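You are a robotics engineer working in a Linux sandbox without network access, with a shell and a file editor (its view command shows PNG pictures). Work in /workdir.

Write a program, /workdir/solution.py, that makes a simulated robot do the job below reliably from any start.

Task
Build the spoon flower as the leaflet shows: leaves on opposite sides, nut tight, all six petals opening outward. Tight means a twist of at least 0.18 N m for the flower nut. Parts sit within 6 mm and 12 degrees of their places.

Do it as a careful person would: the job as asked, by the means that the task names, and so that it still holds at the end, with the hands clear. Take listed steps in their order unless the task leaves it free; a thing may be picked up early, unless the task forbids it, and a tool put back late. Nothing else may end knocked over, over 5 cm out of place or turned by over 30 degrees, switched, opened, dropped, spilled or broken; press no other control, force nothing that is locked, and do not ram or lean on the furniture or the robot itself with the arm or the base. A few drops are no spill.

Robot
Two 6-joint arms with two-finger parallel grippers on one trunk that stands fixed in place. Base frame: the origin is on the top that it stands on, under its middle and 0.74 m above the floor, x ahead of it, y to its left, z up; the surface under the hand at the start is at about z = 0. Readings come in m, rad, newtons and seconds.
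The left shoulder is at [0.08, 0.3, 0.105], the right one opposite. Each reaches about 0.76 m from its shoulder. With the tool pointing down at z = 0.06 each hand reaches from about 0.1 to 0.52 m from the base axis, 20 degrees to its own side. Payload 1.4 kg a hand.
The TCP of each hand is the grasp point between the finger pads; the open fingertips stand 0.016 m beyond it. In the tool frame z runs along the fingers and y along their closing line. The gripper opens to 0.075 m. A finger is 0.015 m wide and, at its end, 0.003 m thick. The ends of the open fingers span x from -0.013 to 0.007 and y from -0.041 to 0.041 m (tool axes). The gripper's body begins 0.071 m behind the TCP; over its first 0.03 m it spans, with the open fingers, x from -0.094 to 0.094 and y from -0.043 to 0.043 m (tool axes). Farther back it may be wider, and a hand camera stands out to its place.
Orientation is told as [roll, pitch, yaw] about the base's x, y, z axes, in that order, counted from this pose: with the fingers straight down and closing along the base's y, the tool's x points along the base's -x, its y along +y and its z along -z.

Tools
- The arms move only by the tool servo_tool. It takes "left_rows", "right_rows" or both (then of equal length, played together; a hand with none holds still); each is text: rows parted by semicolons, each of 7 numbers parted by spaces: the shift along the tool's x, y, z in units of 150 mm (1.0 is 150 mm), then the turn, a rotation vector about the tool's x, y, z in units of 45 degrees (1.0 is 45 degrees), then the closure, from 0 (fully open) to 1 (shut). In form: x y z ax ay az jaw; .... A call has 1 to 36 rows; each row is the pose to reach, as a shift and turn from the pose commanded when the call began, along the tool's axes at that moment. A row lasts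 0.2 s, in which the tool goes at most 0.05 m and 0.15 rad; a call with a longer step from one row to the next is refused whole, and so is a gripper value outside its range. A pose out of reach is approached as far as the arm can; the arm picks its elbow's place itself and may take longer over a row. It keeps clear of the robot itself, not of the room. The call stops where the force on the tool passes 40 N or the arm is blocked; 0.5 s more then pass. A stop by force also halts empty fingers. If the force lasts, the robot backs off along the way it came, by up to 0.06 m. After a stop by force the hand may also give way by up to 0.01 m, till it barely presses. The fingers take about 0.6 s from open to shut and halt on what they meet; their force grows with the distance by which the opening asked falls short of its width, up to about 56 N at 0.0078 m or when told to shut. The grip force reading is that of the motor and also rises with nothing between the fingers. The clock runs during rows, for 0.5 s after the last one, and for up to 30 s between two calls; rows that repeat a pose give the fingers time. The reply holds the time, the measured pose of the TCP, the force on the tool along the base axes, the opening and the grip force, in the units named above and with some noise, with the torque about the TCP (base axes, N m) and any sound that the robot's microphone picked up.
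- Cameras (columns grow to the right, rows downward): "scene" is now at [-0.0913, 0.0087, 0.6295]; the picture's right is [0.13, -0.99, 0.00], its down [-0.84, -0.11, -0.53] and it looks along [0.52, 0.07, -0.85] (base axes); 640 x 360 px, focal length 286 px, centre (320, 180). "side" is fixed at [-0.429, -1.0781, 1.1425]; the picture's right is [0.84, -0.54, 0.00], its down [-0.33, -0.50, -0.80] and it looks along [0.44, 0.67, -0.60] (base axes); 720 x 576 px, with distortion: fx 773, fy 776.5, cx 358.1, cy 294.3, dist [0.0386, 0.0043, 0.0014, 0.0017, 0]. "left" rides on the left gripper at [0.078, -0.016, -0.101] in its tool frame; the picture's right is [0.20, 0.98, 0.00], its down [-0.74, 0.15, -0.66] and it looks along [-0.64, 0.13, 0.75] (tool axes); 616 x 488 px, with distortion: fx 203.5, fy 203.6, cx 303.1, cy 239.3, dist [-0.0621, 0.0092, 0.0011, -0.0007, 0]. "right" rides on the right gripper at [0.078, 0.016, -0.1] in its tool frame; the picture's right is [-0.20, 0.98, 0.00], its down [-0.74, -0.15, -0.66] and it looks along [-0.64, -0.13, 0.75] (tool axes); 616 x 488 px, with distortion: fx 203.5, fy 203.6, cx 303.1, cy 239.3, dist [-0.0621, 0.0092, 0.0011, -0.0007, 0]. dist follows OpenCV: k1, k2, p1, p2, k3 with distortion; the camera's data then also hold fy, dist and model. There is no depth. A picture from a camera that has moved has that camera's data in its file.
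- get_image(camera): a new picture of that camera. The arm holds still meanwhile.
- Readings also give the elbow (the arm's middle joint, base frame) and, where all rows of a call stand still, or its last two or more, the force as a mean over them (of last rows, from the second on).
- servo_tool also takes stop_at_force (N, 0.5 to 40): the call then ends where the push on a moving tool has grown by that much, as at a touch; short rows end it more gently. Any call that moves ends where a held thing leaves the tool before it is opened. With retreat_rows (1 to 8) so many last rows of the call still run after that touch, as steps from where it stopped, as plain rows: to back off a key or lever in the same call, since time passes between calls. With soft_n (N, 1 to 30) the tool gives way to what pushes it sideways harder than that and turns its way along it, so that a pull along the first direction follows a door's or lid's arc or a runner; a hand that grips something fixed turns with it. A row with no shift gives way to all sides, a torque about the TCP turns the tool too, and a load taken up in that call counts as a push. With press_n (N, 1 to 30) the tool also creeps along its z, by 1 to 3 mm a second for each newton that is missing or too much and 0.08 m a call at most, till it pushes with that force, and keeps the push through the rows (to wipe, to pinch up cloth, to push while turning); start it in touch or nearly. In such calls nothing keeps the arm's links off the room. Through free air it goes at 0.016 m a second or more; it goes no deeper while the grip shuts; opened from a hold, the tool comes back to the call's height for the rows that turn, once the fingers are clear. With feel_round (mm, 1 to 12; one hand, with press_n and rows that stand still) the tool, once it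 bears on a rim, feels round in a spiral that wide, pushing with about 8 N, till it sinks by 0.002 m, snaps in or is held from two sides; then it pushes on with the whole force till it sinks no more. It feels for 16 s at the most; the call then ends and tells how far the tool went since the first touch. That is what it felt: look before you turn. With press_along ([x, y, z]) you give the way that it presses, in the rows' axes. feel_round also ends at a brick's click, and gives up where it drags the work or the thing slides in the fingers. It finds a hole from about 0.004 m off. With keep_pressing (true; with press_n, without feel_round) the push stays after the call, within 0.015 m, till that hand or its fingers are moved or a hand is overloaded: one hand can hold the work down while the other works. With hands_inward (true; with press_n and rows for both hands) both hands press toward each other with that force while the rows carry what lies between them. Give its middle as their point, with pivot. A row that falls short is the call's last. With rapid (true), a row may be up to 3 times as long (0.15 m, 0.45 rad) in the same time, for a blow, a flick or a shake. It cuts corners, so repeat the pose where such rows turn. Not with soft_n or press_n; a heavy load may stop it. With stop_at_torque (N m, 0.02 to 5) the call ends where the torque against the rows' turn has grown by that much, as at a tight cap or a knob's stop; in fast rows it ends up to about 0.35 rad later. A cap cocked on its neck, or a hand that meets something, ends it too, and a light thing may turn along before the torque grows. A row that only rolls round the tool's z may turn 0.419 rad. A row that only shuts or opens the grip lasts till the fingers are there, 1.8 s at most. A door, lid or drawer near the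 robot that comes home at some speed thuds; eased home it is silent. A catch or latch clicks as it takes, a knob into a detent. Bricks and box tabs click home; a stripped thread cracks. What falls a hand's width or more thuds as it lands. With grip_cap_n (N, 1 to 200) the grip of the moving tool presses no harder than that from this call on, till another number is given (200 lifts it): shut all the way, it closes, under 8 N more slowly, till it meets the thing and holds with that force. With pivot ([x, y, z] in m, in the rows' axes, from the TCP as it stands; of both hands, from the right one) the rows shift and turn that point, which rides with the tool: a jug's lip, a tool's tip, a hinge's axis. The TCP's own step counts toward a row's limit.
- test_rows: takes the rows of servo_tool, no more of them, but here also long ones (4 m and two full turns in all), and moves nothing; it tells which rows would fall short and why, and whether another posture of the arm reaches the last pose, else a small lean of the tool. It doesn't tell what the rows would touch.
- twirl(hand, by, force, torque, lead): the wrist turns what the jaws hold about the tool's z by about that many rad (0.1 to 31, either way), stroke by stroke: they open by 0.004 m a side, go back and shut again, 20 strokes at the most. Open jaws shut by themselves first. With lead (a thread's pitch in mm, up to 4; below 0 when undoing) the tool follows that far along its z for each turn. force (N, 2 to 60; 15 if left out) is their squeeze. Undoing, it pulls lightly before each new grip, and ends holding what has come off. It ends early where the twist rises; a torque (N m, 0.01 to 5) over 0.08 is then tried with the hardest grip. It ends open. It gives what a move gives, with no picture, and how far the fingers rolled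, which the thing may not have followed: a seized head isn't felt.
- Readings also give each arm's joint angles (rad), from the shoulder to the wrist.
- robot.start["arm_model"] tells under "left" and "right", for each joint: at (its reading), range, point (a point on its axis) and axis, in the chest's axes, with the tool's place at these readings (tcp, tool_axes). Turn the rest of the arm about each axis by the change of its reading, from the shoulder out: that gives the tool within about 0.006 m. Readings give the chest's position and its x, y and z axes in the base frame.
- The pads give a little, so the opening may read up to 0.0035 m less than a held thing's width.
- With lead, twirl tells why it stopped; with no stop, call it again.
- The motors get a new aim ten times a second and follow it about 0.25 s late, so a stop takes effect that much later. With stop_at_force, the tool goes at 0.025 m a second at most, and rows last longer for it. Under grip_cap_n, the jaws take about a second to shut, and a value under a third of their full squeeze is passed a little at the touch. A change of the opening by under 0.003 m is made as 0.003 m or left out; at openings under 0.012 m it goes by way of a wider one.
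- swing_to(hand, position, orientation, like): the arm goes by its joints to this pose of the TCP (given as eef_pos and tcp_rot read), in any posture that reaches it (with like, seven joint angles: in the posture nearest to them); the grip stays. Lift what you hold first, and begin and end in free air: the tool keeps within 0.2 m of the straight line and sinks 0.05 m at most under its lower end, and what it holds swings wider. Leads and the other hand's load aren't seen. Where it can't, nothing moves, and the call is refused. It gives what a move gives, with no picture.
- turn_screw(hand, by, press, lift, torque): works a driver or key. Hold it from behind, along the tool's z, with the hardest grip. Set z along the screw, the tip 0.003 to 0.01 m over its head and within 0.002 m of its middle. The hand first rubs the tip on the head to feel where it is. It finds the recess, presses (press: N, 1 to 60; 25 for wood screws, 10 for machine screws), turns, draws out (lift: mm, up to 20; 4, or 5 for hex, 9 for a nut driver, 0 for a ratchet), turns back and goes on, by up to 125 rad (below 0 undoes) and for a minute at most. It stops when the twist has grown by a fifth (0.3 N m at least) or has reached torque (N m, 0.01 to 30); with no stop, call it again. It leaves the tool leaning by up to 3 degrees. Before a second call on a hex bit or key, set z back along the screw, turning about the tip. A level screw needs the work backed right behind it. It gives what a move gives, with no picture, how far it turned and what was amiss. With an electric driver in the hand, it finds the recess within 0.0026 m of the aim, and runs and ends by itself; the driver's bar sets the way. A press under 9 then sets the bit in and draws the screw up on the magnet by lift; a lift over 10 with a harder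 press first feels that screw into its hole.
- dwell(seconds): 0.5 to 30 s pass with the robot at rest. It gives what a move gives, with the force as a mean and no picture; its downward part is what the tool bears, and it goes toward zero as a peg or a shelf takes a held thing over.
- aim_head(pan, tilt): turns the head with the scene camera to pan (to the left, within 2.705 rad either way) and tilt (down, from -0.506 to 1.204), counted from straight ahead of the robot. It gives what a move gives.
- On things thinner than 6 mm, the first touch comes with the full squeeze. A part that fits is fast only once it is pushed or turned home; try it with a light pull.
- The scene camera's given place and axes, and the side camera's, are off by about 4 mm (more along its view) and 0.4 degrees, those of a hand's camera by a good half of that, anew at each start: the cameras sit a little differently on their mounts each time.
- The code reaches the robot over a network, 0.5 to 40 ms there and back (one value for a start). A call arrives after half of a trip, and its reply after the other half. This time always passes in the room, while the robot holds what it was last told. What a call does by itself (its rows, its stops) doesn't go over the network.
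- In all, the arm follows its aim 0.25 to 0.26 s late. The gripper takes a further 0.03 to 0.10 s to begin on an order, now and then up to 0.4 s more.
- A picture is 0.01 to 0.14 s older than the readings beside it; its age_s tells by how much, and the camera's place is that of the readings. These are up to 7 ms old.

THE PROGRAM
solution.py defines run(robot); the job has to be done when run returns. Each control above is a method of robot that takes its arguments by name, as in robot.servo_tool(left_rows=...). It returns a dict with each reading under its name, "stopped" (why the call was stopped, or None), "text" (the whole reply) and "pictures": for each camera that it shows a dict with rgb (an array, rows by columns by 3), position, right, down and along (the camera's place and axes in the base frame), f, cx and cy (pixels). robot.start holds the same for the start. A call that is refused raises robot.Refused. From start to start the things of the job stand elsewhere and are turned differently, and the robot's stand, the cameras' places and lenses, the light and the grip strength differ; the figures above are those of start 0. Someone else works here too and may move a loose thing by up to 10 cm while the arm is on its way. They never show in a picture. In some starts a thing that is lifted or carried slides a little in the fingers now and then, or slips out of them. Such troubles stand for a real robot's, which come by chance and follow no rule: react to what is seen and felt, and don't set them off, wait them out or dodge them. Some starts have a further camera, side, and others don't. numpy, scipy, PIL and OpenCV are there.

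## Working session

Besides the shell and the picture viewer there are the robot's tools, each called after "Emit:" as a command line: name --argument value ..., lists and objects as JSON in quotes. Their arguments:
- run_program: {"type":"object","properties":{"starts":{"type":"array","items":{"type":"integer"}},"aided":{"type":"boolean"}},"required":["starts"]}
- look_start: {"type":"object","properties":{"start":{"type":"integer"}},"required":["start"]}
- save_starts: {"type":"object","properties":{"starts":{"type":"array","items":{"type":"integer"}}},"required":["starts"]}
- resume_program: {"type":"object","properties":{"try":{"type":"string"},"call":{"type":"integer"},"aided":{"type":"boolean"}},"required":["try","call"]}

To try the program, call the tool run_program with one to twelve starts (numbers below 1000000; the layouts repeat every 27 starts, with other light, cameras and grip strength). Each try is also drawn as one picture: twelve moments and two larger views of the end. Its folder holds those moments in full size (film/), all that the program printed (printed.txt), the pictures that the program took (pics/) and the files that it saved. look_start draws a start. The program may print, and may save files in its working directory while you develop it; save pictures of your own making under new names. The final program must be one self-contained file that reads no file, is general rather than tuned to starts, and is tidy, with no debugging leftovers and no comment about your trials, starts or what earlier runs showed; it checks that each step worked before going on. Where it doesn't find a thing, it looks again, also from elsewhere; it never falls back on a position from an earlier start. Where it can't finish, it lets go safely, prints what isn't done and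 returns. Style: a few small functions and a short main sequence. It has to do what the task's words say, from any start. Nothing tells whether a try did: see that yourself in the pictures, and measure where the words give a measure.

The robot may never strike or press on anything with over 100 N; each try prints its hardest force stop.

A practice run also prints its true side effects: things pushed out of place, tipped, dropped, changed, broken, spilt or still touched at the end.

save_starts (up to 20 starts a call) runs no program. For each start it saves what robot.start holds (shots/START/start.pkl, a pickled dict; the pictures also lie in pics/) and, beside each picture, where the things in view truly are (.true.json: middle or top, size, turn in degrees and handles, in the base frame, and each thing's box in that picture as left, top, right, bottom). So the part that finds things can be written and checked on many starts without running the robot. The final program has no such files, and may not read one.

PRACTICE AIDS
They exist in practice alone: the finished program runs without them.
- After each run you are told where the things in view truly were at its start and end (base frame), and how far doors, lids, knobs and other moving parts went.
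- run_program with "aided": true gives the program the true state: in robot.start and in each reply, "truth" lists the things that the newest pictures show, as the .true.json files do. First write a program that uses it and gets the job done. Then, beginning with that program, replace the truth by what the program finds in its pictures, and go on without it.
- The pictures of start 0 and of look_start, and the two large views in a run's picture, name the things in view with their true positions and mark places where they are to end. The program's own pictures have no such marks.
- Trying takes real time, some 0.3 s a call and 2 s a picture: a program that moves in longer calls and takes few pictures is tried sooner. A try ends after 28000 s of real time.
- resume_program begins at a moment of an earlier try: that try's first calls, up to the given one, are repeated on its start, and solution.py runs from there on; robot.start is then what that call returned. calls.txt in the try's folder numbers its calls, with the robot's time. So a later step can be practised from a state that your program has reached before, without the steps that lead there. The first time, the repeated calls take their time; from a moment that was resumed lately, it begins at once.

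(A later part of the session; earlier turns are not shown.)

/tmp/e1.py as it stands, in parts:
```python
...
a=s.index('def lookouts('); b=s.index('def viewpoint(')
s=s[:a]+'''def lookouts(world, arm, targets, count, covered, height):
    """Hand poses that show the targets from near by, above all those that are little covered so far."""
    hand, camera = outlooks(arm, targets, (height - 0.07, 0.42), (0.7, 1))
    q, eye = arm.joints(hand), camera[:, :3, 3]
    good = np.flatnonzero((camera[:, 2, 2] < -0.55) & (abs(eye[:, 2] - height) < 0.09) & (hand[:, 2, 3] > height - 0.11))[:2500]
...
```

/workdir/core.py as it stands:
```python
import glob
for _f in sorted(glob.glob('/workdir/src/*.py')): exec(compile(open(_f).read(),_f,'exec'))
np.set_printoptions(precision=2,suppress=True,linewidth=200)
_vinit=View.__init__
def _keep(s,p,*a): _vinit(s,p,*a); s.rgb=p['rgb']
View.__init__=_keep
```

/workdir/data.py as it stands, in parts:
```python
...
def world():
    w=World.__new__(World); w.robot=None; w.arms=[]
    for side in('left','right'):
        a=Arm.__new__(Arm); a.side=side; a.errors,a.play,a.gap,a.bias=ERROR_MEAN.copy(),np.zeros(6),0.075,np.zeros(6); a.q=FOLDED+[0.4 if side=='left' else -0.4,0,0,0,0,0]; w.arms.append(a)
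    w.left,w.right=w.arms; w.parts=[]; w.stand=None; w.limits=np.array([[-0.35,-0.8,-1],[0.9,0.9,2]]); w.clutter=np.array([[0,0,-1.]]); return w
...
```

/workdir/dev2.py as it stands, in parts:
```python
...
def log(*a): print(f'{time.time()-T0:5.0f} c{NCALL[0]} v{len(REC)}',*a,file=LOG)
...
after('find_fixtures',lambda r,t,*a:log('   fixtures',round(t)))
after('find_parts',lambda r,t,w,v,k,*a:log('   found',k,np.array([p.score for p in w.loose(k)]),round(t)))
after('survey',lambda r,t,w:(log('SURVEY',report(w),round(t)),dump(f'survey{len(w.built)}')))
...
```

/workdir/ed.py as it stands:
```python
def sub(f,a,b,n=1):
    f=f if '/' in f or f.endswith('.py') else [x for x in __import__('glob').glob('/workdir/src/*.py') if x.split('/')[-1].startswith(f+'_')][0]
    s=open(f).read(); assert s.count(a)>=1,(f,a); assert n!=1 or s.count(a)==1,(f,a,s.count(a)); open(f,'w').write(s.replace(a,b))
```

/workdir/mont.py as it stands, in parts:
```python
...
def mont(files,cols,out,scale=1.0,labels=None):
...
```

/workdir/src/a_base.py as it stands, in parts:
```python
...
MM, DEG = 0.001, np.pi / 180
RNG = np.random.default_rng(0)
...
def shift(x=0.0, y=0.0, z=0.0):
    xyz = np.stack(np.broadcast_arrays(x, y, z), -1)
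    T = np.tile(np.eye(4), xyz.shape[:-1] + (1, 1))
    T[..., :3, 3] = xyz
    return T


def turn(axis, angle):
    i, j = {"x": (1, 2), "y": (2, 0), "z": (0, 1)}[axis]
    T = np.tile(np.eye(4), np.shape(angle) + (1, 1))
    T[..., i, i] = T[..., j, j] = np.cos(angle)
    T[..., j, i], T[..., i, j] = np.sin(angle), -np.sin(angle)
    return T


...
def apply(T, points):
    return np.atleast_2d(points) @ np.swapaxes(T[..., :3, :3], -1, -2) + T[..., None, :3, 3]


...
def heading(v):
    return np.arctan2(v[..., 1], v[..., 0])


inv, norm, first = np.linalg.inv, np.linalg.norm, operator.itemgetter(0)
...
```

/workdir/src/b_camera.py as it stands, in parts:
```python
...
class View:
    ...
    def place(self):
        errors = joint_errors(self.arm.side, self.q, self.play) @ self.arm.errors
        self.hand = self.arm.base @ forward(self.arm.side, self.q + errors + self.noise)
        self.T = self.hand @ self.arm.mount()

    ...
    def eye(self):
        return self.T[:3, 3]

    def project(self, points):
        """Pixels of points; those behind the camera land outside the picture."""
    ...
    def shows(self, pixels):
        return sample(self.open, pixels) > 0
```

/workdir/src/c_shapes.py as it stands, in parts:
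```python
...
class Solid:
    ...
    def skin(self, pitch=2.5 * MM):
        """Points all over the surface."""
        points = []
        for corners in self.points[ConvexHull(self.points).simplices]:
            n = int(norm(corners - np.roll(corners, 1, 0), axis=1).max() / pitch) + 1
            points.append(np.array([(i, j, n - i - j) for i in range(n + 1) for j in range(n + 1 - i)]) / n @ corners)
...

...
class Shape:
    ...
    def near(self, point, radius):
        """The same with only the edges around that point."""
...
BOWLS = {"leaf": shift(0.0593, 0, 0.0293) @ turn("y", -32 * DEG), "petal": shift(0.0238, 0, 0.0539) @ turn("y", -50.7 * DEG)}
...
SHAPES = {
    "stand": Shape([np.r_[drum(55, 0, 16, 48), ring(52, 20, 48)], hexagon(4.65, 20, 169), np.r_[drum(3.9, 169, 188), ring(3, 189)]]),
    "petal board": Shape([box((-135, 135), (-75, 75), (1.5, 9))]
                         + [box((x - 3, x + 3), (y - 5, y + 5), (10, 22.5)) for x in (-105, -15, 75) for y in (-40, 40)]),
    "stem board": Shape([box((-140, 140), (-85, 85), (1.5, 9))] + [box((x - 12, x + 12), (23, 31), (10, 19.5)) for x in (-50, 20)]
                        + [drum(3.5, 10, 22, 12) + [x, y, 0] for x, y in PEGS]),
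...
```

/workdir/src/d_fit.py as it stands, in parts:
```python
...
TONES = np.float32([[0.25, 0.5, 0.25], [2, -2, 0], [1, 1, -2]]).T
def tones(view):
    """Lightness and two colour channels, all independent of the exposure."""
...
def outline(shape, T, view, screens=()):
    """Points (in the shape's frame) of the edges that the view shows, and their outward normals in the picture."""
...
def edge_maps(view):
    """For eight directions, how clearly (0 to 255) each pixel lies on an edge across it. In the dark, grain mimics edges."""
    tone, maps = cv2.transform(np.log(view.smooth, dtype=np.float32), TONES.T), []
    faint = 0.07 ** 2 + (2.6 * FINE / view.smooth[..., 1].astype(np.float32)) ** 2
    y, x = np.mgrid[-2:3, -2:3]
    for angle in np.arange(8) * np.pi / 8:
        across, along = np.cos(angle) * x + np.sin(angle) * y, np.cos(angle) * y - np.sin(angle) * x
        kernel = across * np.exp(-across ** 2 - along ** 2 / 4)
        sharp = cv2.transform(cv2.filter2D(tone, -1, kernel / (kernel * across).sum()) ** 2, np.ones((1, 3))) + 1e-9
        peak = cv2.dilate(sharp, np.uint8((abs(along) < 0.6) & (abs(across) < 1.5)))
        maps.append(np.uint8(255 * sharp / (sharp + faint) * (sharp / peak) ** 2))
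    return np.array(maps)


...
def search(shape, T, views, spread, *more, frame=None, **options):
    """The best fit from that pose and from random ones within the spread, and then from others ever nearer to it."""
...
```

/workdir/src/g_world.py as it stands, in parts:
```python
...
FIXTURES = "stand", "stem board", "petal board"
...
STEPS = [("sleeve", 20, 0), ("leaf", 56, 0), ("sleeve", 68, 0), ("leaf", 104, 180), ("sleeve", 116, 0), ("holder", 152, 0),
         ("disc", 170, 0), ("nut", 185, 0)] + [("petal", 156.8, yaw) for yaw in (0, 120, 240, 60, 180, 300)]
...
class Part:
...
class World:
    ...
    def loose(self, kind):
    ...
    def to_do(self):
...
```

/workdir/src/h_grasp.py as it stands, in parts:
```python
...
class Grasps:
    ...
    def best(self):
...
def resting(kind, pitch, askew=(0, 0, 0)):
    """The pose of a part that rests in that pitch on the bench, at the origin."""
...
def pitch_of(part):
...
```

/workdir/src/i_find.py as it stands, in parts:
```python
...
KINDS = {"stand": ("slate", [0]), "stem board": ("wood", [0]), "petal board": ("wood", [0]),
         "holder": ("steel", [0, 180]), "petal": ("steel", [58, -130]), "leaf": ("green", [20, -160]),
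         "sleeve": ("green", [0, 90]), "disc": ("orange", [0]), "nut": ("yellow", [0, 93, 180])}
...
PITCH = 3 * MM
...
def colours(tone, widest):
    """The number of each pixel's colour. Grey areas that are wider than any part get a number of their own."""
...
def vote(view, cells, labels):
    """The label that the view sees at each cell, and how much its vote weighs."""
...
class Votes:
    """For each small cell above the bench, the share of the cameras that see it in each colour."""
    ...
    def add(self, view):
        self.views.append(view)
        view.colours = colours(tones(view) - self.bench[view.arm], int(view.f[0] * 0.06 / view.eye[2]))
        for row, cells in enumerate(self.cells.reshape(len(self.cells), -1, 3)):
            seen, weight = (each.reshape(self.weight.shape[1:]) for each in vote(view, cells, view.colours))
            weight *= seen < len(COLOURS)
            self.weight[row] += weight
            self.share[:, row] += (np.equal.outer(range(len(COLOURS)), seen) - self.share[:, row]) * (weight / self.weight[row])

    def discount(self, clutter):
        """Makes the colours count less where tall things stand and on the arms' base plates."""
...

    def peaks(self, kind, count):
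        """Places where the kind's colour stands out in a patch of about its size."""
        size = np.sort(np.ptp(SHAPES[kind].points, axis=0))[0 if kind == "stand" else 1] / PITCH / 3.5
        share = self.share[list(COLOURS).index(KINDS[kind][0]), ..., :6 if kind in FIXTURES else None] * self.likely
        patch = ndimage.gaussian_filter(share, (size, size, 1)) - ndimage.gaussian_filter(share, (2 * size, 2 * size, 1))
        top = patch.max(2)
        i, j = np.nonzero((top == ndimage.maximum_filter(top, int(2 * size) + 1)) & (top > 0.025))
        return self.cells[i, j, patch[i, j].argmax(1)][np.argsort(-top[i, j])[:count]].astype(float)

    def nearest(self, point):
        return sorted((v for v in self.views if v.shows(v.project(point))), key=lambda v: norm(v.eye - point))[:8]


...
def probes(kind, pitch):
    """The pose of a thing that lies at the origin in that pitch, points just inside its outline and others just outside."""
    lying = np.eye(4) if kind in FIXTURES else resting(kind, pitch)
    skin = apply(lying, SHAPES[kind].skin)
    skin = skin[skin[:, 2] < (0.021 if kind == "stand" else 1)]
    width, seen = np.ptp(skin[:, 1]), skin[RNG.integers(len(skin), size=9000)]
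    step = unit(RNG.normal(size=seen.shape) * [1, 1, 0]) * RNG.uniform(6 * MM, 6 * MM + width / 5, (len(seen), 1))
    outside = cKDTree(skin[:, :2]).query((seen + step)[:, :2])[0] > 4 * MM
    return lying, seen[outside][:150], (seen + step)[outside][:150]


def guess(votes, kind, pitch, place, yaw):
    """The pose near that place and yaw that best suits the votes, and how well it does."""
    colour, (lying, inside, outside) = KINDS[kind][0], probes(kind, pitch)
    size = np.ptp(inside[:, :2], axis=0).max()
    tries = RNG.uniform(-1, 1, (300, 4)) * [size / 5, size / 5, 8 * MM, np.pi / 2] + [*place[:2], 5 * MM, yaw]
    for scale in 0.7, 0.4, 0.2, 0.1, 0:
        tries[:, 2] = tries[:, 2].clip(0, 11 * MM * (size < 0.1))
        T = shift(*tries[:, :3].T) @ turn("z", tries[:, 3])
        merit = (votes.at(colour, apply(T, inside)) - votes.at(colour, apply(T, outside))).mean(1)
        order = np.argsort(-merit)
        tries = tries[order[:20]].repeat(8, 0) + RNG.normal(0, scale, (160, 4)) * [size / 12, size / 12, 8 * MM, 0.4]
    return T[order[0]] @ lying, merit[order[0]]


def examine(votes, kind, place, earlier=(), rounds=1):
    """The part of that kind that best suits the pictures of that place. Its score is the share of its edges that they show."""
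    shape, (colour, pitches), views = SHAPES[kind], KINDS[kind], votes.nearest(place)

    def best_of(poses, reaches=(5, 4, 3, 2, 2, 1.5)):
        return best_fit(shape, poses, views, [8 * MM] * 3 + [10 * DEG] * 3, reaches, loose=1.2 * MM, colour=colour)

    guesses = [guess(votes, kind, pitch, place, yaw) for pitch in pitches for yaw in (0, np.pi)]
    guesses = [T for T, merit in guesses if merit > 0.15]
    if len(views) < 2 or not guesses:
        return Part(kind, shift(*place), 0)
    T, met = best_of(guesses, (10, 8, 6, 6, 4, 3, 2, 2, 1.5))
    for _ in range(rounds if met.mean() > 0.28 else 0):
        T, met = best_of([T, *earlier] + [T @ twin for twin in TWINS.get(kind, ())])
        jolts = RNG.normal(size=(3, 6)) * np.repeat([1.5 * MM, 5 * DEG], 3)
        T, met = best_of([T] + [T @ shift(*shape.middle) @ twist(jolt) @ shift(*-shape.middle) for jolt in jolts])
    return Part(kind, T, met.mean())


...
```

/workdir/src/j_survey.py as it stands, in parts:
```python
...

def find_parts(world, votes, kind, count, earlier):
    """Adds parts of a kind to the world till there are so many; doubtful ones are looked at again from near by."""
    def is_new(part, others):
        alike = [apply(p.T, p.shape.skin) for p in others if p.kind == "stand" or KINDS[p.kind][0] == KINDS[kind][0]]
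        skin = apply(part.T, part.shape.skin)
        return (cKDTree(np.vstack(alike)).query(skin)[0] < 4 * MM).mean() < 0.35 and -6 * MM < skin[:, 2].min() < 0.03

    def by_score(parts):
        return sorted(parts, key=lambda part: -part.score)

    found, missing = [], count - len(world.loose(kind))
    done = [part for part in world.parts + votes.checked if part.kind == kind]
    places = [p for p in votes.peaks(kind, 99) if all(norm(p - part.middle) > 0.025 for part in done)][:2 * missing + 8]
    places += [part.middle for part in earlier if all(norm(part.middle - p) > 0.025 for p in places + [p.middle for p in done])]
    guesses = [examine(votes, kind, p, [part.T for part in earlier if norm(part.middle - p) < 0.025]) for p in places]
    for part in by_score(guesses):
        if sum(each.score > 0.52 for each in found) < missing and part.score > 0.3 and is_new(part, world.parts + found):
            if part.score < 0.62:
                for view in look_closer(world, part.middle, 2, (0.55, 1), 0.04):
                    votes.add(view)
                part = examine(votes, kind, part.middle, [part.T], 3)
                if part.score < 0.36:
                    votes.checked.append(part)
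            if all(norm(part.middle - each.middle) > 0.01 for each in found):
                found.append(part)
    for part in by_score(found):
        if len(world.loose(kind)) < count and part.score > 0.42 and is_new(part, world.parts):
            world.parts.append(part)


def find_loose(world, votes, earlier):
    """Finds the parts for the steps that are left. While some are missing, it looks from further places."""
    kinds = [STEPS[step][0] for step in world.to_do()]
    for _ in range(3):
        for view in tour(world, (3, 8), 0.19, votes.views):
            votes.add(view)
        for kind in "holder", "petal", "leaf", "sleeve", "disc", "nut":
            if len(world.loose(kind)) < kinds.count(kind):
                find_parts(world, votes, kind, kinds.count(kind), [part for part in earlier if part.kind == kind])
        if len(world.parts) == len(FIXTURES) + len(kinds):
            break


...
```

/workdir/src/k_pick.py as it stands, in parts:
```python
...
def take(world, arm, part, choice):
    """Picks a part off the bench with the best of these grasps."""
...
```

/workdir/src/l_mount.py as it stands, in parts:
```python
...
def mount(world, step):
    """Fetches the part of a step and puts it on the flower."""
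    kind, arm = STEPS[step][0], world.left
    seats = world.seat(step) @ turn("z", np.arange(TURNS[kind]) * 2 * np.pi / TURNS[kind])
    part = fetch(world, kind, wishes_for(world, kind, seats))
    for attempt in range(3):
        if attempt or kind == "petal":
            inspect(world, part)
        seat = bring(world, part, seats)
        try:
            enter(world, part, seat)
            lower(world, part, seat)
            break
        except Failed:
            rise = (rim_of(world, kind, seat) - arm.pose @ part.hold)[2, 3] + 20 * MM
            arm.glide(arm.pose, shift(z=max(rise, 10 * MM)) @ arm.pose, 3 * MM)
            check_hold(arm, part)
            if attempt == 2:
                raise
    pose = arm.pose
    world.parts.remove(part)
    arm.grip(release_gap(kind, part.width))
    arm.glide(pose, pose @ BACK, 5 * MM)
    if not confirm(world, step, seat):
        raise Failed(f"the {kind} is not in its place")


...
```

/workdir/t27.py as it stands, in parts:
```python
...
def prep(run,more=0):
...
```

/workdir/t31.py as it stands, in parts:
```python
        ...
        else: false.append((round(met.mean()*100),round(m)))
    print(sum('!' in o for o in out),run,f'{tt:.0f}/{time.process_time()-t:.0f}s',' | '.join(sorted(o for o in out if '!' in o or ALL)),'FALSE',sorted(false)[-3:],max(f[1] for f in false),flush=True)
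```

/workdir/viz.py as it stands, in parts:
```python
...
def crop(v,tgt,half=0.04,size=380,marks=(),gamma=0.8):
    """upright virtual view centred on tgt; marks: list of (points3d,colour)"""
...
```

```bash
cd /workdir; python3 - <<'E'
from ed import *
sub('d','''    tone, maps = cv2.transform(np.log(view.smooth, dtype=np.float32), TONES.T), []
    faint = 0.07 ** 2''','''    tone, maps, most = cv2.transform(np.log(view.smooth, dtype=np.float32), TONES.T), [], 0
    faint = 0.05 ** 2''')
sub('d','''        maps.append(np.uint8(255 * sharp / (sharp + faint) * (sharp / peak) ** 2))
    return np.array(maps)
''','''        maps.append((255 * sharp / (sharp + faint) * (sharp / peak) ** 2, sharp))
        most = np.maximum(most, sharp)
    return np.array([np.uint8(clear * ((sharp / most) ** 2) ** 2) for clear, sharp in maps])
''')
sub('i','''        view.colours = colours(tones(view) - self.bench[view.arm], int(view.f[0] * 0.06 / view.eye[2]))
''','''        view.colours = colours(tones(view) - self.bench[view.arm], int(view.f[0] * 0.06 / view.eye[2]))
        lines = np.float32([cv2.pyrDown(cv2.GaussianBlur(each, (0, 0), 1.5)) for each in edge_maps(view)])
        view.lines = np.int8((lines - lines.mean(0)).clip(max=127))
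''')
sub('i','''    def peaks(self, kind, count):''','''    def suit(self, kind, pitch, T, count=150):
        """How much more of its colour there is inside than around a thing in each of these poses."""
        inside, outside = (self.at(KINDS[kind][0], apply(T, points[:count])) for points in probes(kind, pitch)[1:])
        return (inside - outside).mean(-1)

    def peaks(self, kind, count):''')
sub('i','''    """The pose of a thing that lies at the origin in that pitch, points just inside its outline and others just outside."""''',
'''    """The pose of a thing that lies at the origin in that pitch, its points just inside its outline and others just outside."""''')
sub('i','''    return lying, seen[outside][:150], (seen + step)[outside][:150]
''','''    return lying, *(apply(inv(lying), points[outside][:150]) for points in (seen, seen + step))
''')
sub('i','''    colour, (lying, inside, outside) = KINDS[kind][0], probes(kind, pitch)
    size = np.ptp(inside[:, :2], axis=0).max()
''','''    lying, inside, _ = probes(kind, pitch)
    size = np.ptp(apply(lying, inside)[:, :2], axis=0).max()
''')
sub('i','''        T = shift(*tries[:, :3].T) @ turn("z", tries[:, 3])
        merit = (votes.at(colour, apply(T, inside)) - votes.at(colour, apply(T, outside))).mean(1)
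''','''        T = shift(*tries[:, :3].T) @ turn("z", tries[:, 3]) @ lying
        merit = votes.suit(kind, pitch, T)
''')
sub('i','''    return T[order[0]] @ lying, merit[order[0]]

''','''    return T[order[0]], merit[order[0]]


def on_lines(views, edges, T):
    """How well these edges of a thing lie on lines in the pictures, for each of its poses."""
    points, total, count = apply(T, np.r_[edges[:, 0], edges[:, 0] + edges[:, 1] * MM]), 0, len(edges)
    for view in views:
        pixels, ahead = np.split(view.project(points), 2, 1)
        direction, shown = np.round(heading(ahead - pixels) * 8 / np.pi + 4).astype(int) % 8, view.shows(pixels)
        at = np.ravel_multi_index((direction, *np.moveaxis(np.round(pixels / 2).astype(int), -1, 0)[::-1]), view.lines.shape, "clip")
        total, count = total + (view.lines.take(at) * shown).sum(1), count + shown.sum(1)
    return total / count / 255


def trace_petal(votes, pitch, place):
    """The pose of a petal near that place, by its sharp edges: as it mirrors what is around, its colour tells little."""
    def jolted(T, scale):
        jolts = shift(*RNG.normal(0, scale * 4 * MM, (3, len(T))))
        jolts[:, :3, :3] = Rotation.from_rotvec(RNG.normal(0, scale * 0.15, (len(T), 3))).as_matrix()
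        return T @ BOWLS["petal"] @ jolts @ inv(BOWLS["petal"])

    edges, lying = SHAPES["petal"].edges, resting("petal", pitch)
    edges = edges[(edges[:, 2] * edges[:, 3]).sum(1) < 0.3]
    edges = edges[np.unique(np.round(edges[:, 0] / (6 * MM)), axis=0, return_index=True)[1]]
    spots = RNG.uniform([-22, -22, 0], [22, 22, 12], (2500, 3)) * MM + place * [1, 1, 0]
    T = jolted(shift(*spots.T) @ turn("z", RNG.uniform(0, 2 * np.pi, 2500)) @ shift(*-(lying @ BOWLS["petal"])[:2, 3]) @ lying, 0.7)
    for scale, keep in (1, 40), (0.7, 30), (0.5, 20), (0.3, 10), (0, 1):
        T = T[np.argsort(-on_lines(votes.nearest(place), edges, T) - COL * votes.suit("petal", pitch, T, 40))[:keep]]
        T = np.r_[T, jolted(T.repeat(15, 0), scale)]
    return T[0]
COL=0.12

''')
sub('i','''    guesses = [guess(votes, kind, pitch, place, yaw) for pitch in pitches for yaw in (0, np.pi)]
    guesses = [T for T, merit in guesses if merit > 0.15]
    if len(views) < 2 or not guesses:
        return Part(kind, shift(*place), 0)
    T, met = best_of(guesses, (10, 8, 6, 6, 4, 3, 2, 2, 1.5))
''','''    guesses = [(pitch, *guess(votes, kind, pitch, place, yaw)) for pitch in pitches for yaw in (0, np.pi)]
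    guesses = [(pitch, T) for pitch, T, merit in guesses if merit > 0.15]
    if len(views) < 2 or not guesses:
        return Part(kind, shift(*place), 0)
    if kind == "petal":
        T, met = best_of([trace_petal(votes, pitch, place) for pitch in dict(guesses)])
    else:
        T, met = best_of([T for _, T in guesses], (10, 8, 6, 6, 4, 3, 2, 2, 1.5))
''')
sub('i','''    return Part(kind, T, met.mean())
''','''    return Part(kind, T, met.mean() * min(1, 5 * votes.suit(kind, pitch_of(Part(kind, T)), T)))
''')
sub('i','"petal": ("steel", [58, -130])','"petal": ("steel", [58, -130, 0])')
E
cat > t33.py <<'E'
from t27 import *
import core
kind=os.environ.get('KIND','petal'); ALL=os.environ.get('ALL'); core.COL=float(os.environ.get('COL',0.12))
for run in sys.argv[1:]:
    w,V=prep(run); Q=Votes(V,w.end); Q.discount(w.clutter); P=Q.peaks(kind,20); out=[]; false=[]; t=time.process_time(); best={}
    true=[p for p in w.true if p.kind==kind]; true=[next((q for q in w.final if q.kind==kind and norm(q.middle-p.middle)<0.009),p) for p in true]
    for i,p in enumerate(P):
        e=examine(Q,kind,p); near=min(true,key=lambda q:norm(q.middle-e.middle)); err=cKDTree(apply(near.T,e.shape.skin)).query(apply(e.T,e.shape.skin))[0].max()
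        if norm(near.middle-e.middle)<0.04: best[true.index(near)]=max(best.get(true.index(near),(0,)),(round(e.score*100),i,round(err/MM)))
        else: false.append(round(e.score*100))
    print(run,f'{time.process_time()-t:.0f}s',' '.join('{}#{}e{}'.format(*best[k])+'!'*(best[k][2]>7) if k in best else '--!' for k in range(len(true))),'FALSE',sorted(false)[-3:],flush=True)
E
export OMP_NUM_THREADS=1; (timeout 570 python3 t33.py 052_start{38,48,28,29,31} & timeout 570 python3 t33.py 052_start{32,33,34,35,49}; wait) | tr -s ' '
```

```text
052_start32 24s 71#1e1 76#4e1 63#0e1 57#3e2 73#5e2 58#10e3 FALSE [28, 32, 37]
052_start38 25s 56#7e1 56#5e9! 63#1e2 72#3e1 66#2e1 73#4e1 FALSE [25, 26, 30]
052_start48 22s 72#0e1 60#3e2 72#6e2 66#2e2 68#4e3 63#5e2 FALSE [26, 32, 35]
052_start33 25s 70#5e2 63#4e3 69#2e2 68#3e2 33#6e11! 68#0e2 FALSE [25, 33, 43]
052_start28 22s 77#7e1 71#10e1 70#1e4 65#11e1 70#2e1 16#9e25! FALSE [31, 35, 35]
052_start34 23s 73#3e1 64#0e7 68#1e2 76#5e2 62#4e1 68#2e1 FALSE [23, 33, 39]
052_start29 23s 64#2e1 61#4e2 55#6e2 65#1e1 69#5e1 66#3e2 FALSE [27, 28, 34]
052_start35 23s 56#3e5 72#2e1 55#4e3 63#6e4 63#1e3 60#5e1 FALSE [18, 26, 37]
052_start31 23s 50#2e2 61#0e2 68#1e2 58#5e2 59#6e7 67#4e1 FALSE [24, 27, 35]
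052_start49 25s 72#6e1 68#0e2 64#4e1 62#2e2 65#1e3 74#5e2 FALSE [26, 35, 44]
```

```bash
cd /workdir; cat > t34.py <<'E'
from t27 import *
I=[];L=[]
for arg in sys.argv[1:]:
    run,k=arg.split(':'); w,V=prep(run); Q=Votes(V,w.end); Q.discount(w.clutter); p=[p for p in w.true if p.kind=='petal'][int(k)]; P=Q.peaks('petal',40); c=apply(p.T,[.024,0,.054])[0]; d=norm((P-c)[:,:2],axis=1)
    vs=Q.nearest(c); T,met=search(p.shape,p.T,vs,[3*MM]*3+[8*DEG]*3,(5,4,3,2,2,1.5),loose=1.2*MM,frame=shift(*c)); print(run,p.middle,'peak',d.argmin(),d.min(),'truth score',met.mean(),'colour',Q.suit('petal',pitch_of(p),T),'from peak',[round(float(examine(Q,'petal',P[d.argmin()]).score),2) for _ in range(4)],'from centre',[round(float(examine(Q,'petal',c).score),2) for _ in range(4)],[round(float(guess(Q,'petal',x,P[d.argmin()],0)[1]),2) for x in(58,-130,0)])
    for v in vs[:6]: I.append(crop(v,c,0.06,260,[(apply(T,outline(p.shape,T,v)[0])[::3],(0,0,255))])); L.append(f'{norm(v.eye-c):.2f}')
    for v in vs[:6]:
        u=copy.copy(v); u.rgb=np.uint8([(200,200,200),(200,150,90),(0,160,0),(255,120,0),(255,255,0),(40,40,255),(0,0,0),(255,0,255)])[v.colours]; I.append(crop(u,c,0.06,260)); L.append('')
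mont(I,6,'v/a.png',1,L)
E
OMP_NUM_THREADS=1 timeout 500 python3 t34.py 052_start28:5 052_start33:4
```

```text
052_start28 [0.47 0.6  0.  ] peak 37 0.032183998549878974 truth score 0.6166931467732413 colour 0.057026304 from peak [0.24, 0.17, 0.12, 0.23] from centre [0.18, 0.22, 0.23, 0.22] [0.17, 0.21, 0.05]
052_start33 [0.3  0.12 0.01] peak 6 0.0014310221066874793 truth score 0.3093953493051288 colour 0.23659663 from peak [0.35, 0.48, 0.45, 0.41] from centre [0.43, 0.4, 0.37, 0.36] [0.4, 0.37, 0.2]
```

View /workdir/v/a.png

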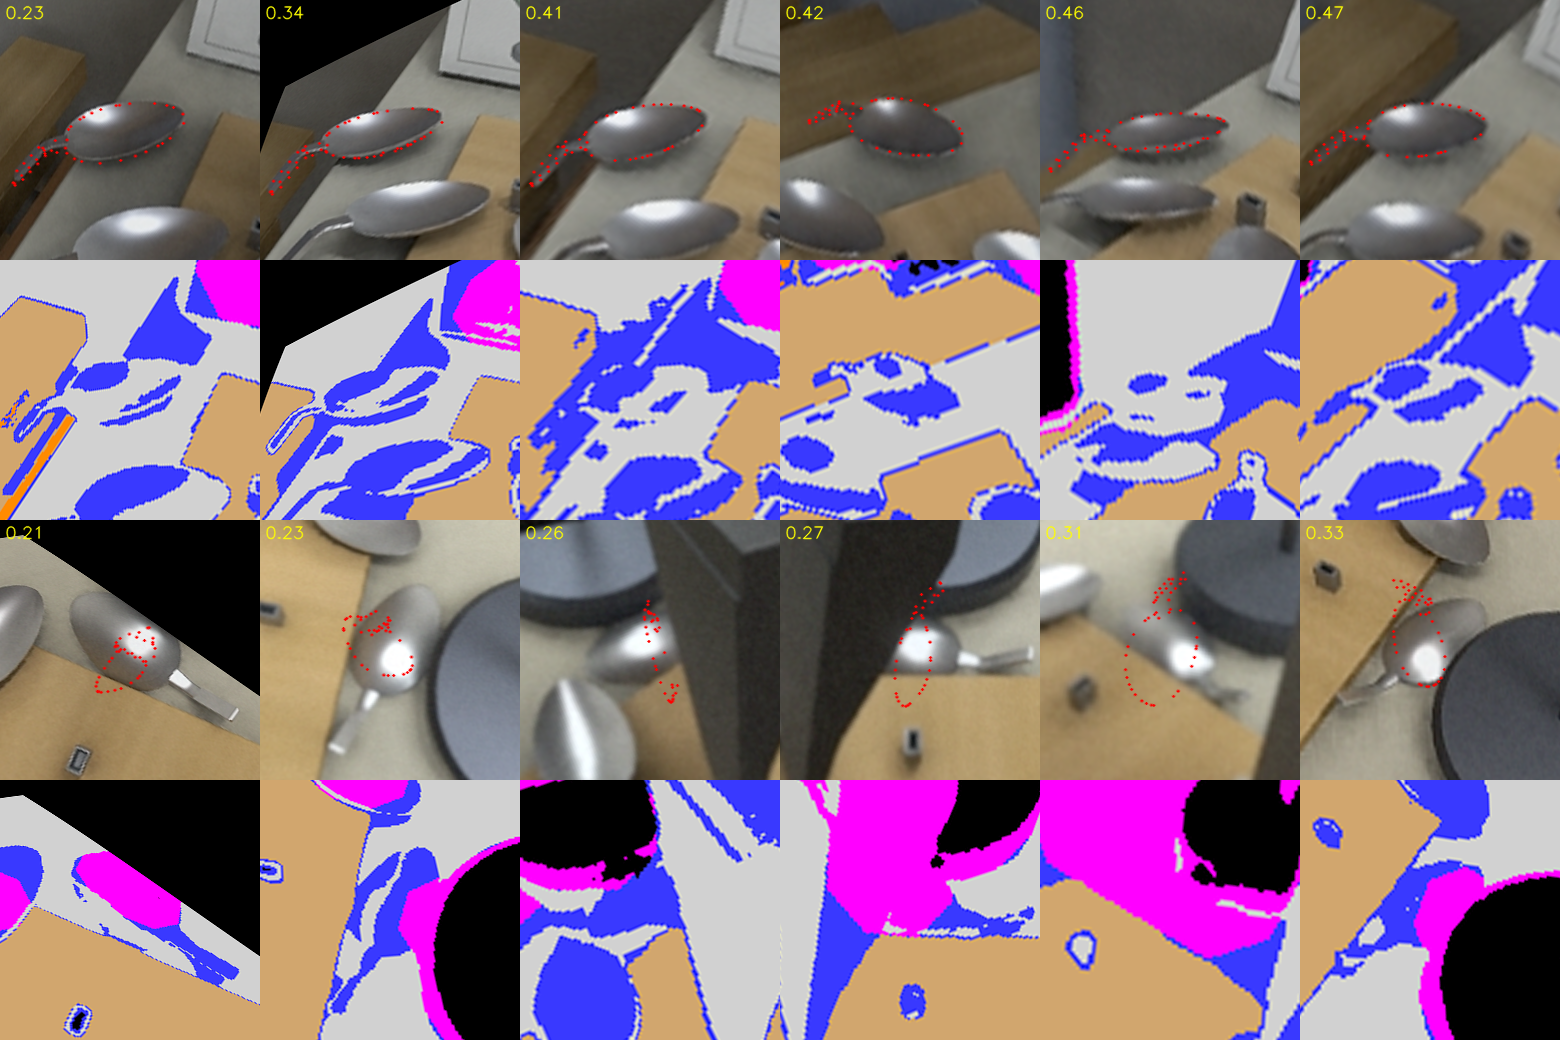

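```bash
cd /workdir; cat > t35.py <<'E'
from t27 import *
I=[]
for run in sys.argv[1:]:
    w,V=prep(run); Q=Votes(V,w.end); Q.discount(w.clutter); cells=Q.cells[:,:,2:7:2]; B=np.zeros(cells.shape[:-1]); W=B+10
    for v in V:
        M=np.float32(edge_maps(v)); M=M[::2]+M[1::2]; s=v.f[0]*0.011/v.eye[2]
        busy=np.min([cv2.GaussianBlur(m*v.open,(0,0),s) for m in M],0)*s
        x,wt=vote(v,cells,busy); B+=x*wt; W+=wt
    B=(B/W).max(2)*Q.likely[...,0]; i,j=np.nonzero((B==ndimage.maximum_filter(B,9))); o=np.argsort(-B[i,j]); P=Q.cells[i[o],j[o],0]
    true=[p for p in w.true if p.kind=='petal']; true=[next((q for q in w.final if q.kind=='petal' and norm(q.middle-p.middle)<0.009),p) for p in true]
    print(run,[(int(d.argmin()),round(d.min()/MM)) for p in true for d in [norm((P[:60]-apply(p.T,[.024,0,.054])[0])[:,:2],axis=1)]],np.percentile(B,[50,90,99.9]))
    im=cv2.cvtColor(cv2.resize(np.uint8((B/np.percentile(B,99.9)*255).clip(0,255)),None,fx=2,fy=2),cv2.COLOR_GRAY2BGR); px=lambda p:(int((p[1]-Q.cells[0,0,0,1])/PITCH*2),int((p[0]-Q.cells[0,0,0,0])/PITCH*2))
    for p in true: cv2.circle(im,px(apply(p.T,[.024,0,.054])[0]),14,(0,0,255),1)
    I.append(im)
mont(I,2,'v/a.png',1)
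E
OMP_NUM_THREADS=1 timeout 500 python3 t35.py 052_start{28,33,35,32}
```

```text
052_start28 [(17, 24), (25, 22), (37, 19), (9, 23), (46, 24), (30, 21)] [ 17.64  82.   318.65]
052_start33 [(8, 24), (24, 21), (1, 29), (20, 22), (5, 24), (15, 25)] [ 23.05  79.9  241.76]
052_start35 [(11, 23), (23, 22), (28, 22), (14, 9), (20, 17), (15, 24)] [ 19.35  75.38 266.25]
052_start32 [(21, 28), (7, 18), (16, 27), (15, 9), (9, 24), (49, 19)] [ 31.52 104.33 243.44]
```

View /workdir/v/a.png

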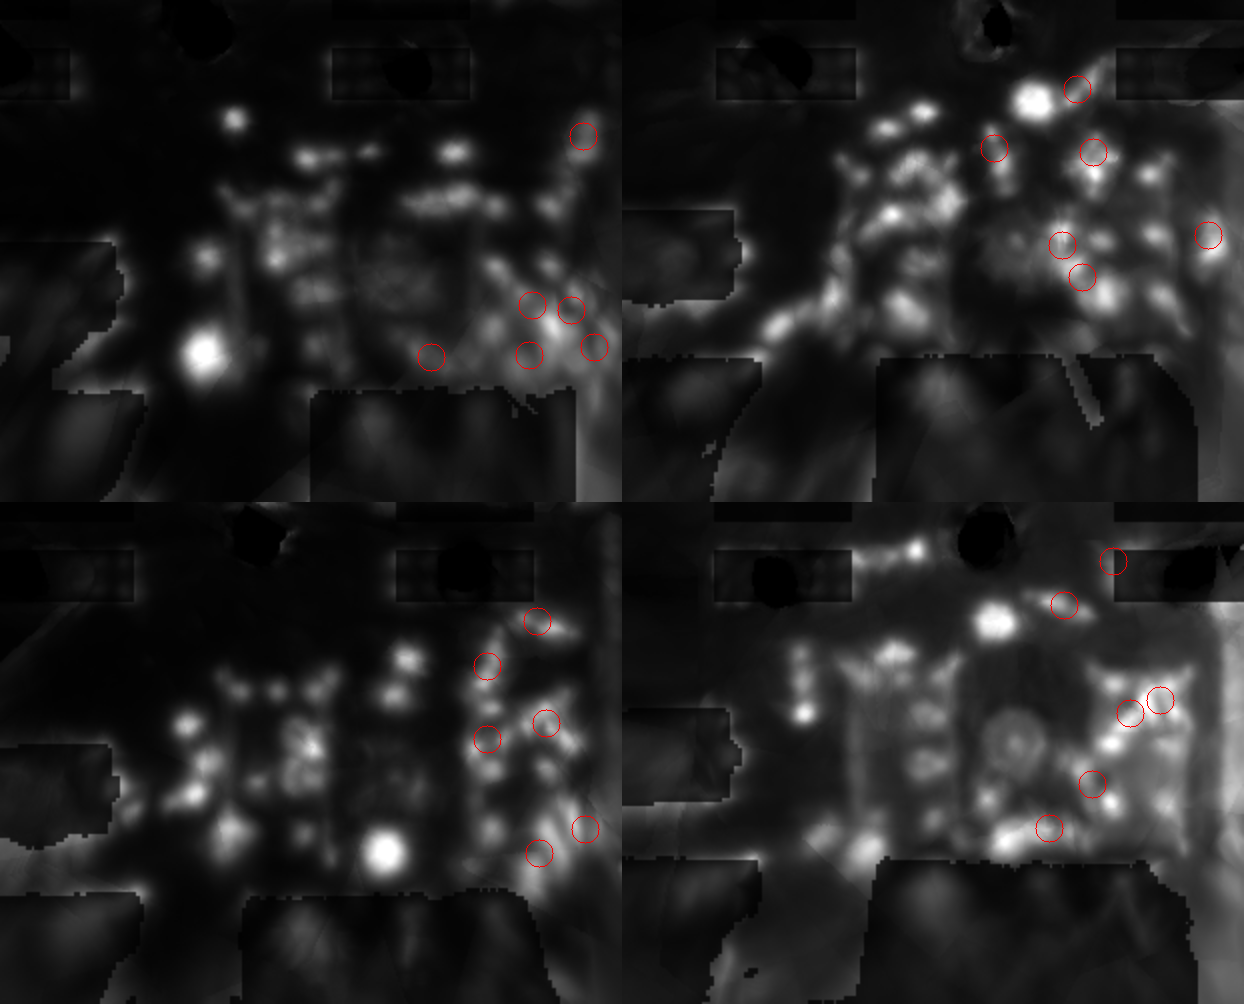

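```bash
cd /workdir; python3 - <<'E'
from ed import *
sub('i','''COL * votes.suit''','0.12 * votes.suit')
sub('i','''    return T[0]
COL=0.12

''','''    return T[0]

''')
sub('i','''    guesses = [(pitch, *guess(votes, kind, pitch, place, yaw)) for pitch in pitches for yaw in (0, np.pi)]
    guesses = [(pitch, T) for pitch, T, merit in guesses if merit > 0.15]
    if len(views) < 2 or not guesses:
        return Part(kind, shift(*place), 0)
    if kind == "petal":
        T, met = best_of([trace_petal(votes, pitch, place) for pitch in dict(guesses)])
    else:
        T, met = best_of([T for _, T in guesses], (10, 8, 6, 6, 4, 3, 2, 2, 1.5))
''','''    if kind == "petal":
        guesses, reaches = [trace_petal(votes, pitch, place) for pitch in pitches], (5,)
    else:
        guesses = [guess(votes, kind, pitch, place, yaw) for pitch in pitches for yaw in (0, np.pi)]
        guesses, reaches = [T for T, merit in guesses if merit > 0.15], (10, 8, 6, 6)
    if len(views) < 2 or not guesses:
        return Part(kind, shift(*place), 0)
    T, met = best_of(guesses, reaches + (4, 3, 2, 2, 1.5))
''')
sub('i','''    return Part(kind, T, met.mean() * min(1, 5 * votes.suit(kind, pitch_of(Part(kind, T)), T)))
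''','''    return Part(kind, T, met.mean() + 0.8 * min(0, votes.suit(kind, pitch_of(Part(kind, T)), T) - 0.25))
''')
sub('i','''Its score is the share of its edges that they show."""''','''
    Its score is the share of its edges that they show, and less if its colour is lacking."""''')
sub('i','''of that place. 
''','''of that place.
''')
sub('i','''    def nearest(self, point):''','''    def tiles(self):
        """Places all over the bench, except where it is bare or tall things stand."""
        used = (ndimage.minimum_filter(self.share[0, :, :, 3], 11) < 0.6) & (self.likely[..., 0] == 1)
        some = np.s_[RNG.integers(12)::12, RNG.integers(12)::12]
        return self.cells[:, :, 3][some][used[some]].astype(float)

    def nearest(self, point):''')
sub('j','''def find_parts(world, votes, kind, count, earlier):
    """Adds parts of a kind to the world till there are so many; doubtful ones are looked at again from near by."""''',
'''def missing(world, kind):
    return sum(STEPS[step][0] == kind for step in world.to_do()) - len(world.loose(kind))


def find_parts(world, votes, kind, places, earlier):
    """Adds the missing parts of a kind that lie at these places or where they were seen earlier.
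    Doubtful ones are looked at again from near by."""''')
sub('j','''.mean() < 0.35 and -6 * MM < skin[:, 2].min() < 0.03''','''.mean() < 0.35 and skin[:, 2].mean() > 0 > skin[:, 2].min() - 0.03''')
sub('j','''    found, missing = [], count - len(world.loose(kind))
    done = [part for part in world.parts + votes.checked if part.kind == kind]
    places = [p for p in votes.peaks(kind, 99) if all(norm(p - part.middle) > 0.025 for part in done)][:2 * missing + 8]
    places += [part.middle for part in earlier if all(norm(part.middle - p) > 0.025 for p in places + [p.middle for p in done])]
    guesses = [examine(votes, kind, p, [part.T for part in earlier if norm(part.middle - p) < 0.025]) for p in places]
    for part in by_score(guesses):
        if sum(each.score > 0.52 for each in found) < missing and part.score > 0.3 and is_new(part, world.parts + found):
''','''    def away(place, parts):
        return all(norm(place - part.middle) > 0.025 for part in parts if part.kind == kind)

    found = []
    guesses = [examine(votes, kind, part.middle, [part.T]) for part in earlier if part.kind == kind and away(part.middle, world.parts)]
    guesses += [examine(votes, kind, place) for place in places if away(place, world.parts + votes.checked)]
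    for part in by_score(guesses):
        if sum(each.score > 0.52 for each in found) < missing(world, kind) and part.score > 0.28 and is_new(part, world.parts + found):
''')
sub('j','''        if len(world.loose(kind)) < count and part.score''','''        if missing(world, kind) and part.score''')
sub('j','''    kinds = [STEPS[step][0] for step in world.to_do()]
    for _ in range(3):
        for view in tour(world, (3, 8), 0.19, votes.views):
            votes.add(view)
        for kind in "holder", "petal", "leaf", "sleeve", "disc", "nut":
            if len(world.loose(kind)) < kinds.count(kind):
                find_parts(world, votes, kind, kinds.count(kind), [part for part in earlier if part.kind == kind])
        if len(world.parts) == len(FIXTURES) + len(kinds):
            break
''','''    for attempt in range(3):
        for view in tour(world, (3, 8), 0.19, votes.views):
            votes.add(view)
        for kind in "holder", "petal", "leaf", "sleeve", "disc", "nut":
            if missing(world, kind):
                find_parts(world, votes, kind, votes.peaks(kind, 2 * len(world.loose(kind)) + 2 * missing(world, kind) + 6 + 6 * attempt), earlier)
        if missing(world, "petal"):
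            find_parts(world, votes, "petal", votes.tiles(), [])
        if len(world.parts) == len(FIXTURES) + len(world.to_do()):
            break
''')
sub('dev2.py','''lambda r,t,w,v,k,*a:log('   found',k,''','''lambda r,t,w,v,k,*a:log('   found',k,len(a[0]),''')
E
cat > t36.py <<'E'
"""find_loose offline on the first two tours (no near looks)"""
from t27 import *
import core
core.look_closer=lambda *a:[]; 
for run in sys.argv[1:]:
    w,V=prep(run); Q=Votes(V,w.end); Q.discount(w.clutter); t=time.process_time(); n=[0]
    def tour(*a):
        n[0]+=1
        if n[0]>1: raise StopIteration
        return []
    core.tour=tour
    try: find_loose(w,Q,[])
    except StopIteration: pass
    print(run,f'{time.process_time()-t:.0f}s',len(Q.tiles()),len(w.parts)-3,' '.join(f'{p.kind[:2]}{p.score*100:.0f}/{min(norm(p.middle-q.middle) for q in w.true if q.kind==p.kind)/MM:.0f}'+f'c{Q.suit(p.kind,pitch_of(p),p.T)*100:.0f}' for p in w.parts[3:]),flush=True)
E
export OMP_NUM_THREADS=1; (timeout 575 python3 t36.py 052_start{28,38,48,29,31} & timeout 575 python3 t36.py 052_start{33,32,34,35,49}; wait) | tr -s ' '
```

```text
052_start28 267s 219 13 ho60/1c64 pe77/2c43 pe71/2c36 pe70/2c53 pe70/3c63 pe65/3c29 le84/2c62 le78/2c67 sl81/2c44 sl80/2c45 sl80/1c43 di81/1c58 nu80/1c42
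052_start33 318s 220 14 ho57/3c74 pe71/2c51 pe69/2c59 pe68/2c61 pe67/2c62 pe63/2c46 le80/2c60 le78/1c61 sl80/1c24 sl73/1c31 sl70/1c35 di82/1c69 nu77/2c28 pe44/3c32
052_start38 57s 227 13 ho59/1c70 pe73/1c48 pe73/2c57 pe66/1c47 pe62/2c63 pe55/2c58 pe54/5c42 le80/2c64 le75/2c66 sl75/1c37 sl74/1c22 di73/2c54 nu83/2c27
052_start32 62s 246 14 ho61/2c69 pe76/2c51 pe74/1c39 pe71/3c60 pe63/2c66 pe62/2c48 pe58/1c38 le80/1c66 le76/1c64 sl79/2c39 sl78/1c33 sl77/0c37 di81/1c65 nu84/1c40
052_start48 51s 213 14 ho54/1c58 pe72/2c64 pe72/2c48 pe69/5c58 pe67/2c57 pe63/1c56 pe61/2c56 le79/2c60 le79/2c64 sl78/1c28 sl77/2c38 sl68/3c41 di70/2c57 nu74/1c44
052_start34 47s 215 14 ho61/2c68 pe77/0c50 pe74/1c65 pe69/2c63 pe68/2c67 pe64/1c59 pe63/1c59 le79/2c71 le78/3c59 sl81/1c39 sl79/1c39 sl78/2c55 di70/2c56 nu84/2c40
052_start29 49s 224 14 ho57/1c54 pe69/2c43 pe66/1c65 pe65/1c55 pe64/1c55 pe63/1c62 pe55/1c33 le82/1c64 le77/1c64 sl80/2c37 sl80/2c41 sl71/1c46 di71/1c51 nu79/2c32
052_start35 64s 232 14 ho52/2c61 pe72/2c53 pe67/2c35 pe63/2c54 pe61/2c33 pe59/4c30 pe57/3c51 le80/2c53 le74/2c59 sl79/3c34 sl67/1c23 sl64/2c39 di79/3c53 nu82/2c34
052_start31 63s 234 14 ho62/2c49 pe69/2c47 pe67/2c64 pe61/2c67 pe59/2c41 pe58/3c30 pe54/1c45 le82/2c66 le77/2c53 sl80/1c42 sl79/1c38 sl77/2c43 di72/3c48 nu75/2c49
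```

```bash
cd /workdir; python3 - <<'E'
from ed import *
sub('i','''        used = (ndimage.minimum_filter(self.share[0, :, :, 3], 11) < 0.6) & (self.likely[..., 0] == 1)
''','''        used = (ndimage.uniform_filter(self.share[1:, :, :, 3].sum(0), 9) > 0.2) & (self.likely[..., 0] == 1)
''')
E
cat > t37.py <<'E'
from t27 import *
I=[]
for run in '052_start38','052_start28':
    w,V=prep(run); Q=Votes(V,w.end); Q.discount(w.clutter); T=Q.tiles(); print(len(T))
    im=np.uint8(np.stack([Q.share[1:,:,:,3].sum(0),Q.share[2,:,:,3],1-Q.likely[...,0]],-1).clip(0,1)*255); im=cv2.resize(im,None,fx=2.5,fy=2.5); px=lambda p:(int((p[1]-Q.cells[0,0,0,1])/PITCH*2.5),int((p[0]-Q.cells[0,0,0,0])/PITCH*2.5))
    for p in T: cv2.circle(im,px(p),2,(255,255,255),-1)
    I.append(im)
    if run[-2:]=='38':
        for i,p in enumerate(Q.peaks('sleeve',14)): e=examine(Q,'sleeve',p); print(i,p,round(e.score,2),e.middle)
    else:
        for p in T[norm(T[:,:2]-[0.47,0.59],axis=1)<0.04]: e=examine(Q,'petal',p); print(p,round(e.score,2),e.middle,apply(e.T,e.shape.skin)[:,2].mean())
mont(I,2,'v/a.png',1)
E
OMP_NUM_THREADS=1 timeout 500 python3 t37.py
```

```text
155
0 [0.14 0.09 0.01] 0.4 [0.14 0.09 0.02]
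1 [0.17 0.41 0.01] 0.32 [0.17 0.41 0.01]
2 [0.41 0.19 0.04] 0.7 [0.42 0.2  0.03]
3 [0.19 0.32 0.03] 0.75 [0.19 0.32 0.02]
4 [0.11 0.36 0.02] 0.32 [0.11 0.37 0.01]
5 [0.22 0.06 0.01] 0.38 [0.21 0.07 0.01]
6 [0.14 0.39 0.  ] 0.28 [0.14 0.39 0.01]
7 [0.18 0.08 0.  ] 0.39 [0.19 0.08 0.01]
8 [0.53 0.27 0.06] 0 [0.53 0.27 0.08]
9 [0.53 0.19 0.06] 0 [0.53 0.19 0.08]
10 [0.53 0.2  0.05] 0 [0.53 0.2  0.07]
11 [0.51 0.21 0.06] 0 [0.51 0.21 0.08]
12 [0.11 0.39 0.05] 0.31 [0.11 0.37 0.01]
13 [0.11 0.33 0.06] 0 [0.11 0.33 0.08]
161
[0.43 0.59 0.01] 0.65 [0.41 0.57 0.01] 0.015756675741635258
[0.47 0.56 0.01] 0.38 [0.46 0.6  0.  ] 0.0069953774878483465
[0.47 0.59 0.01] 0.48 [ 0.46  0.61 -0.  ] 0.006473080673321142
[0.5  0.59 0.01] 0.42 [0.46 0.6  0.  ] 0.007407583314631953
```

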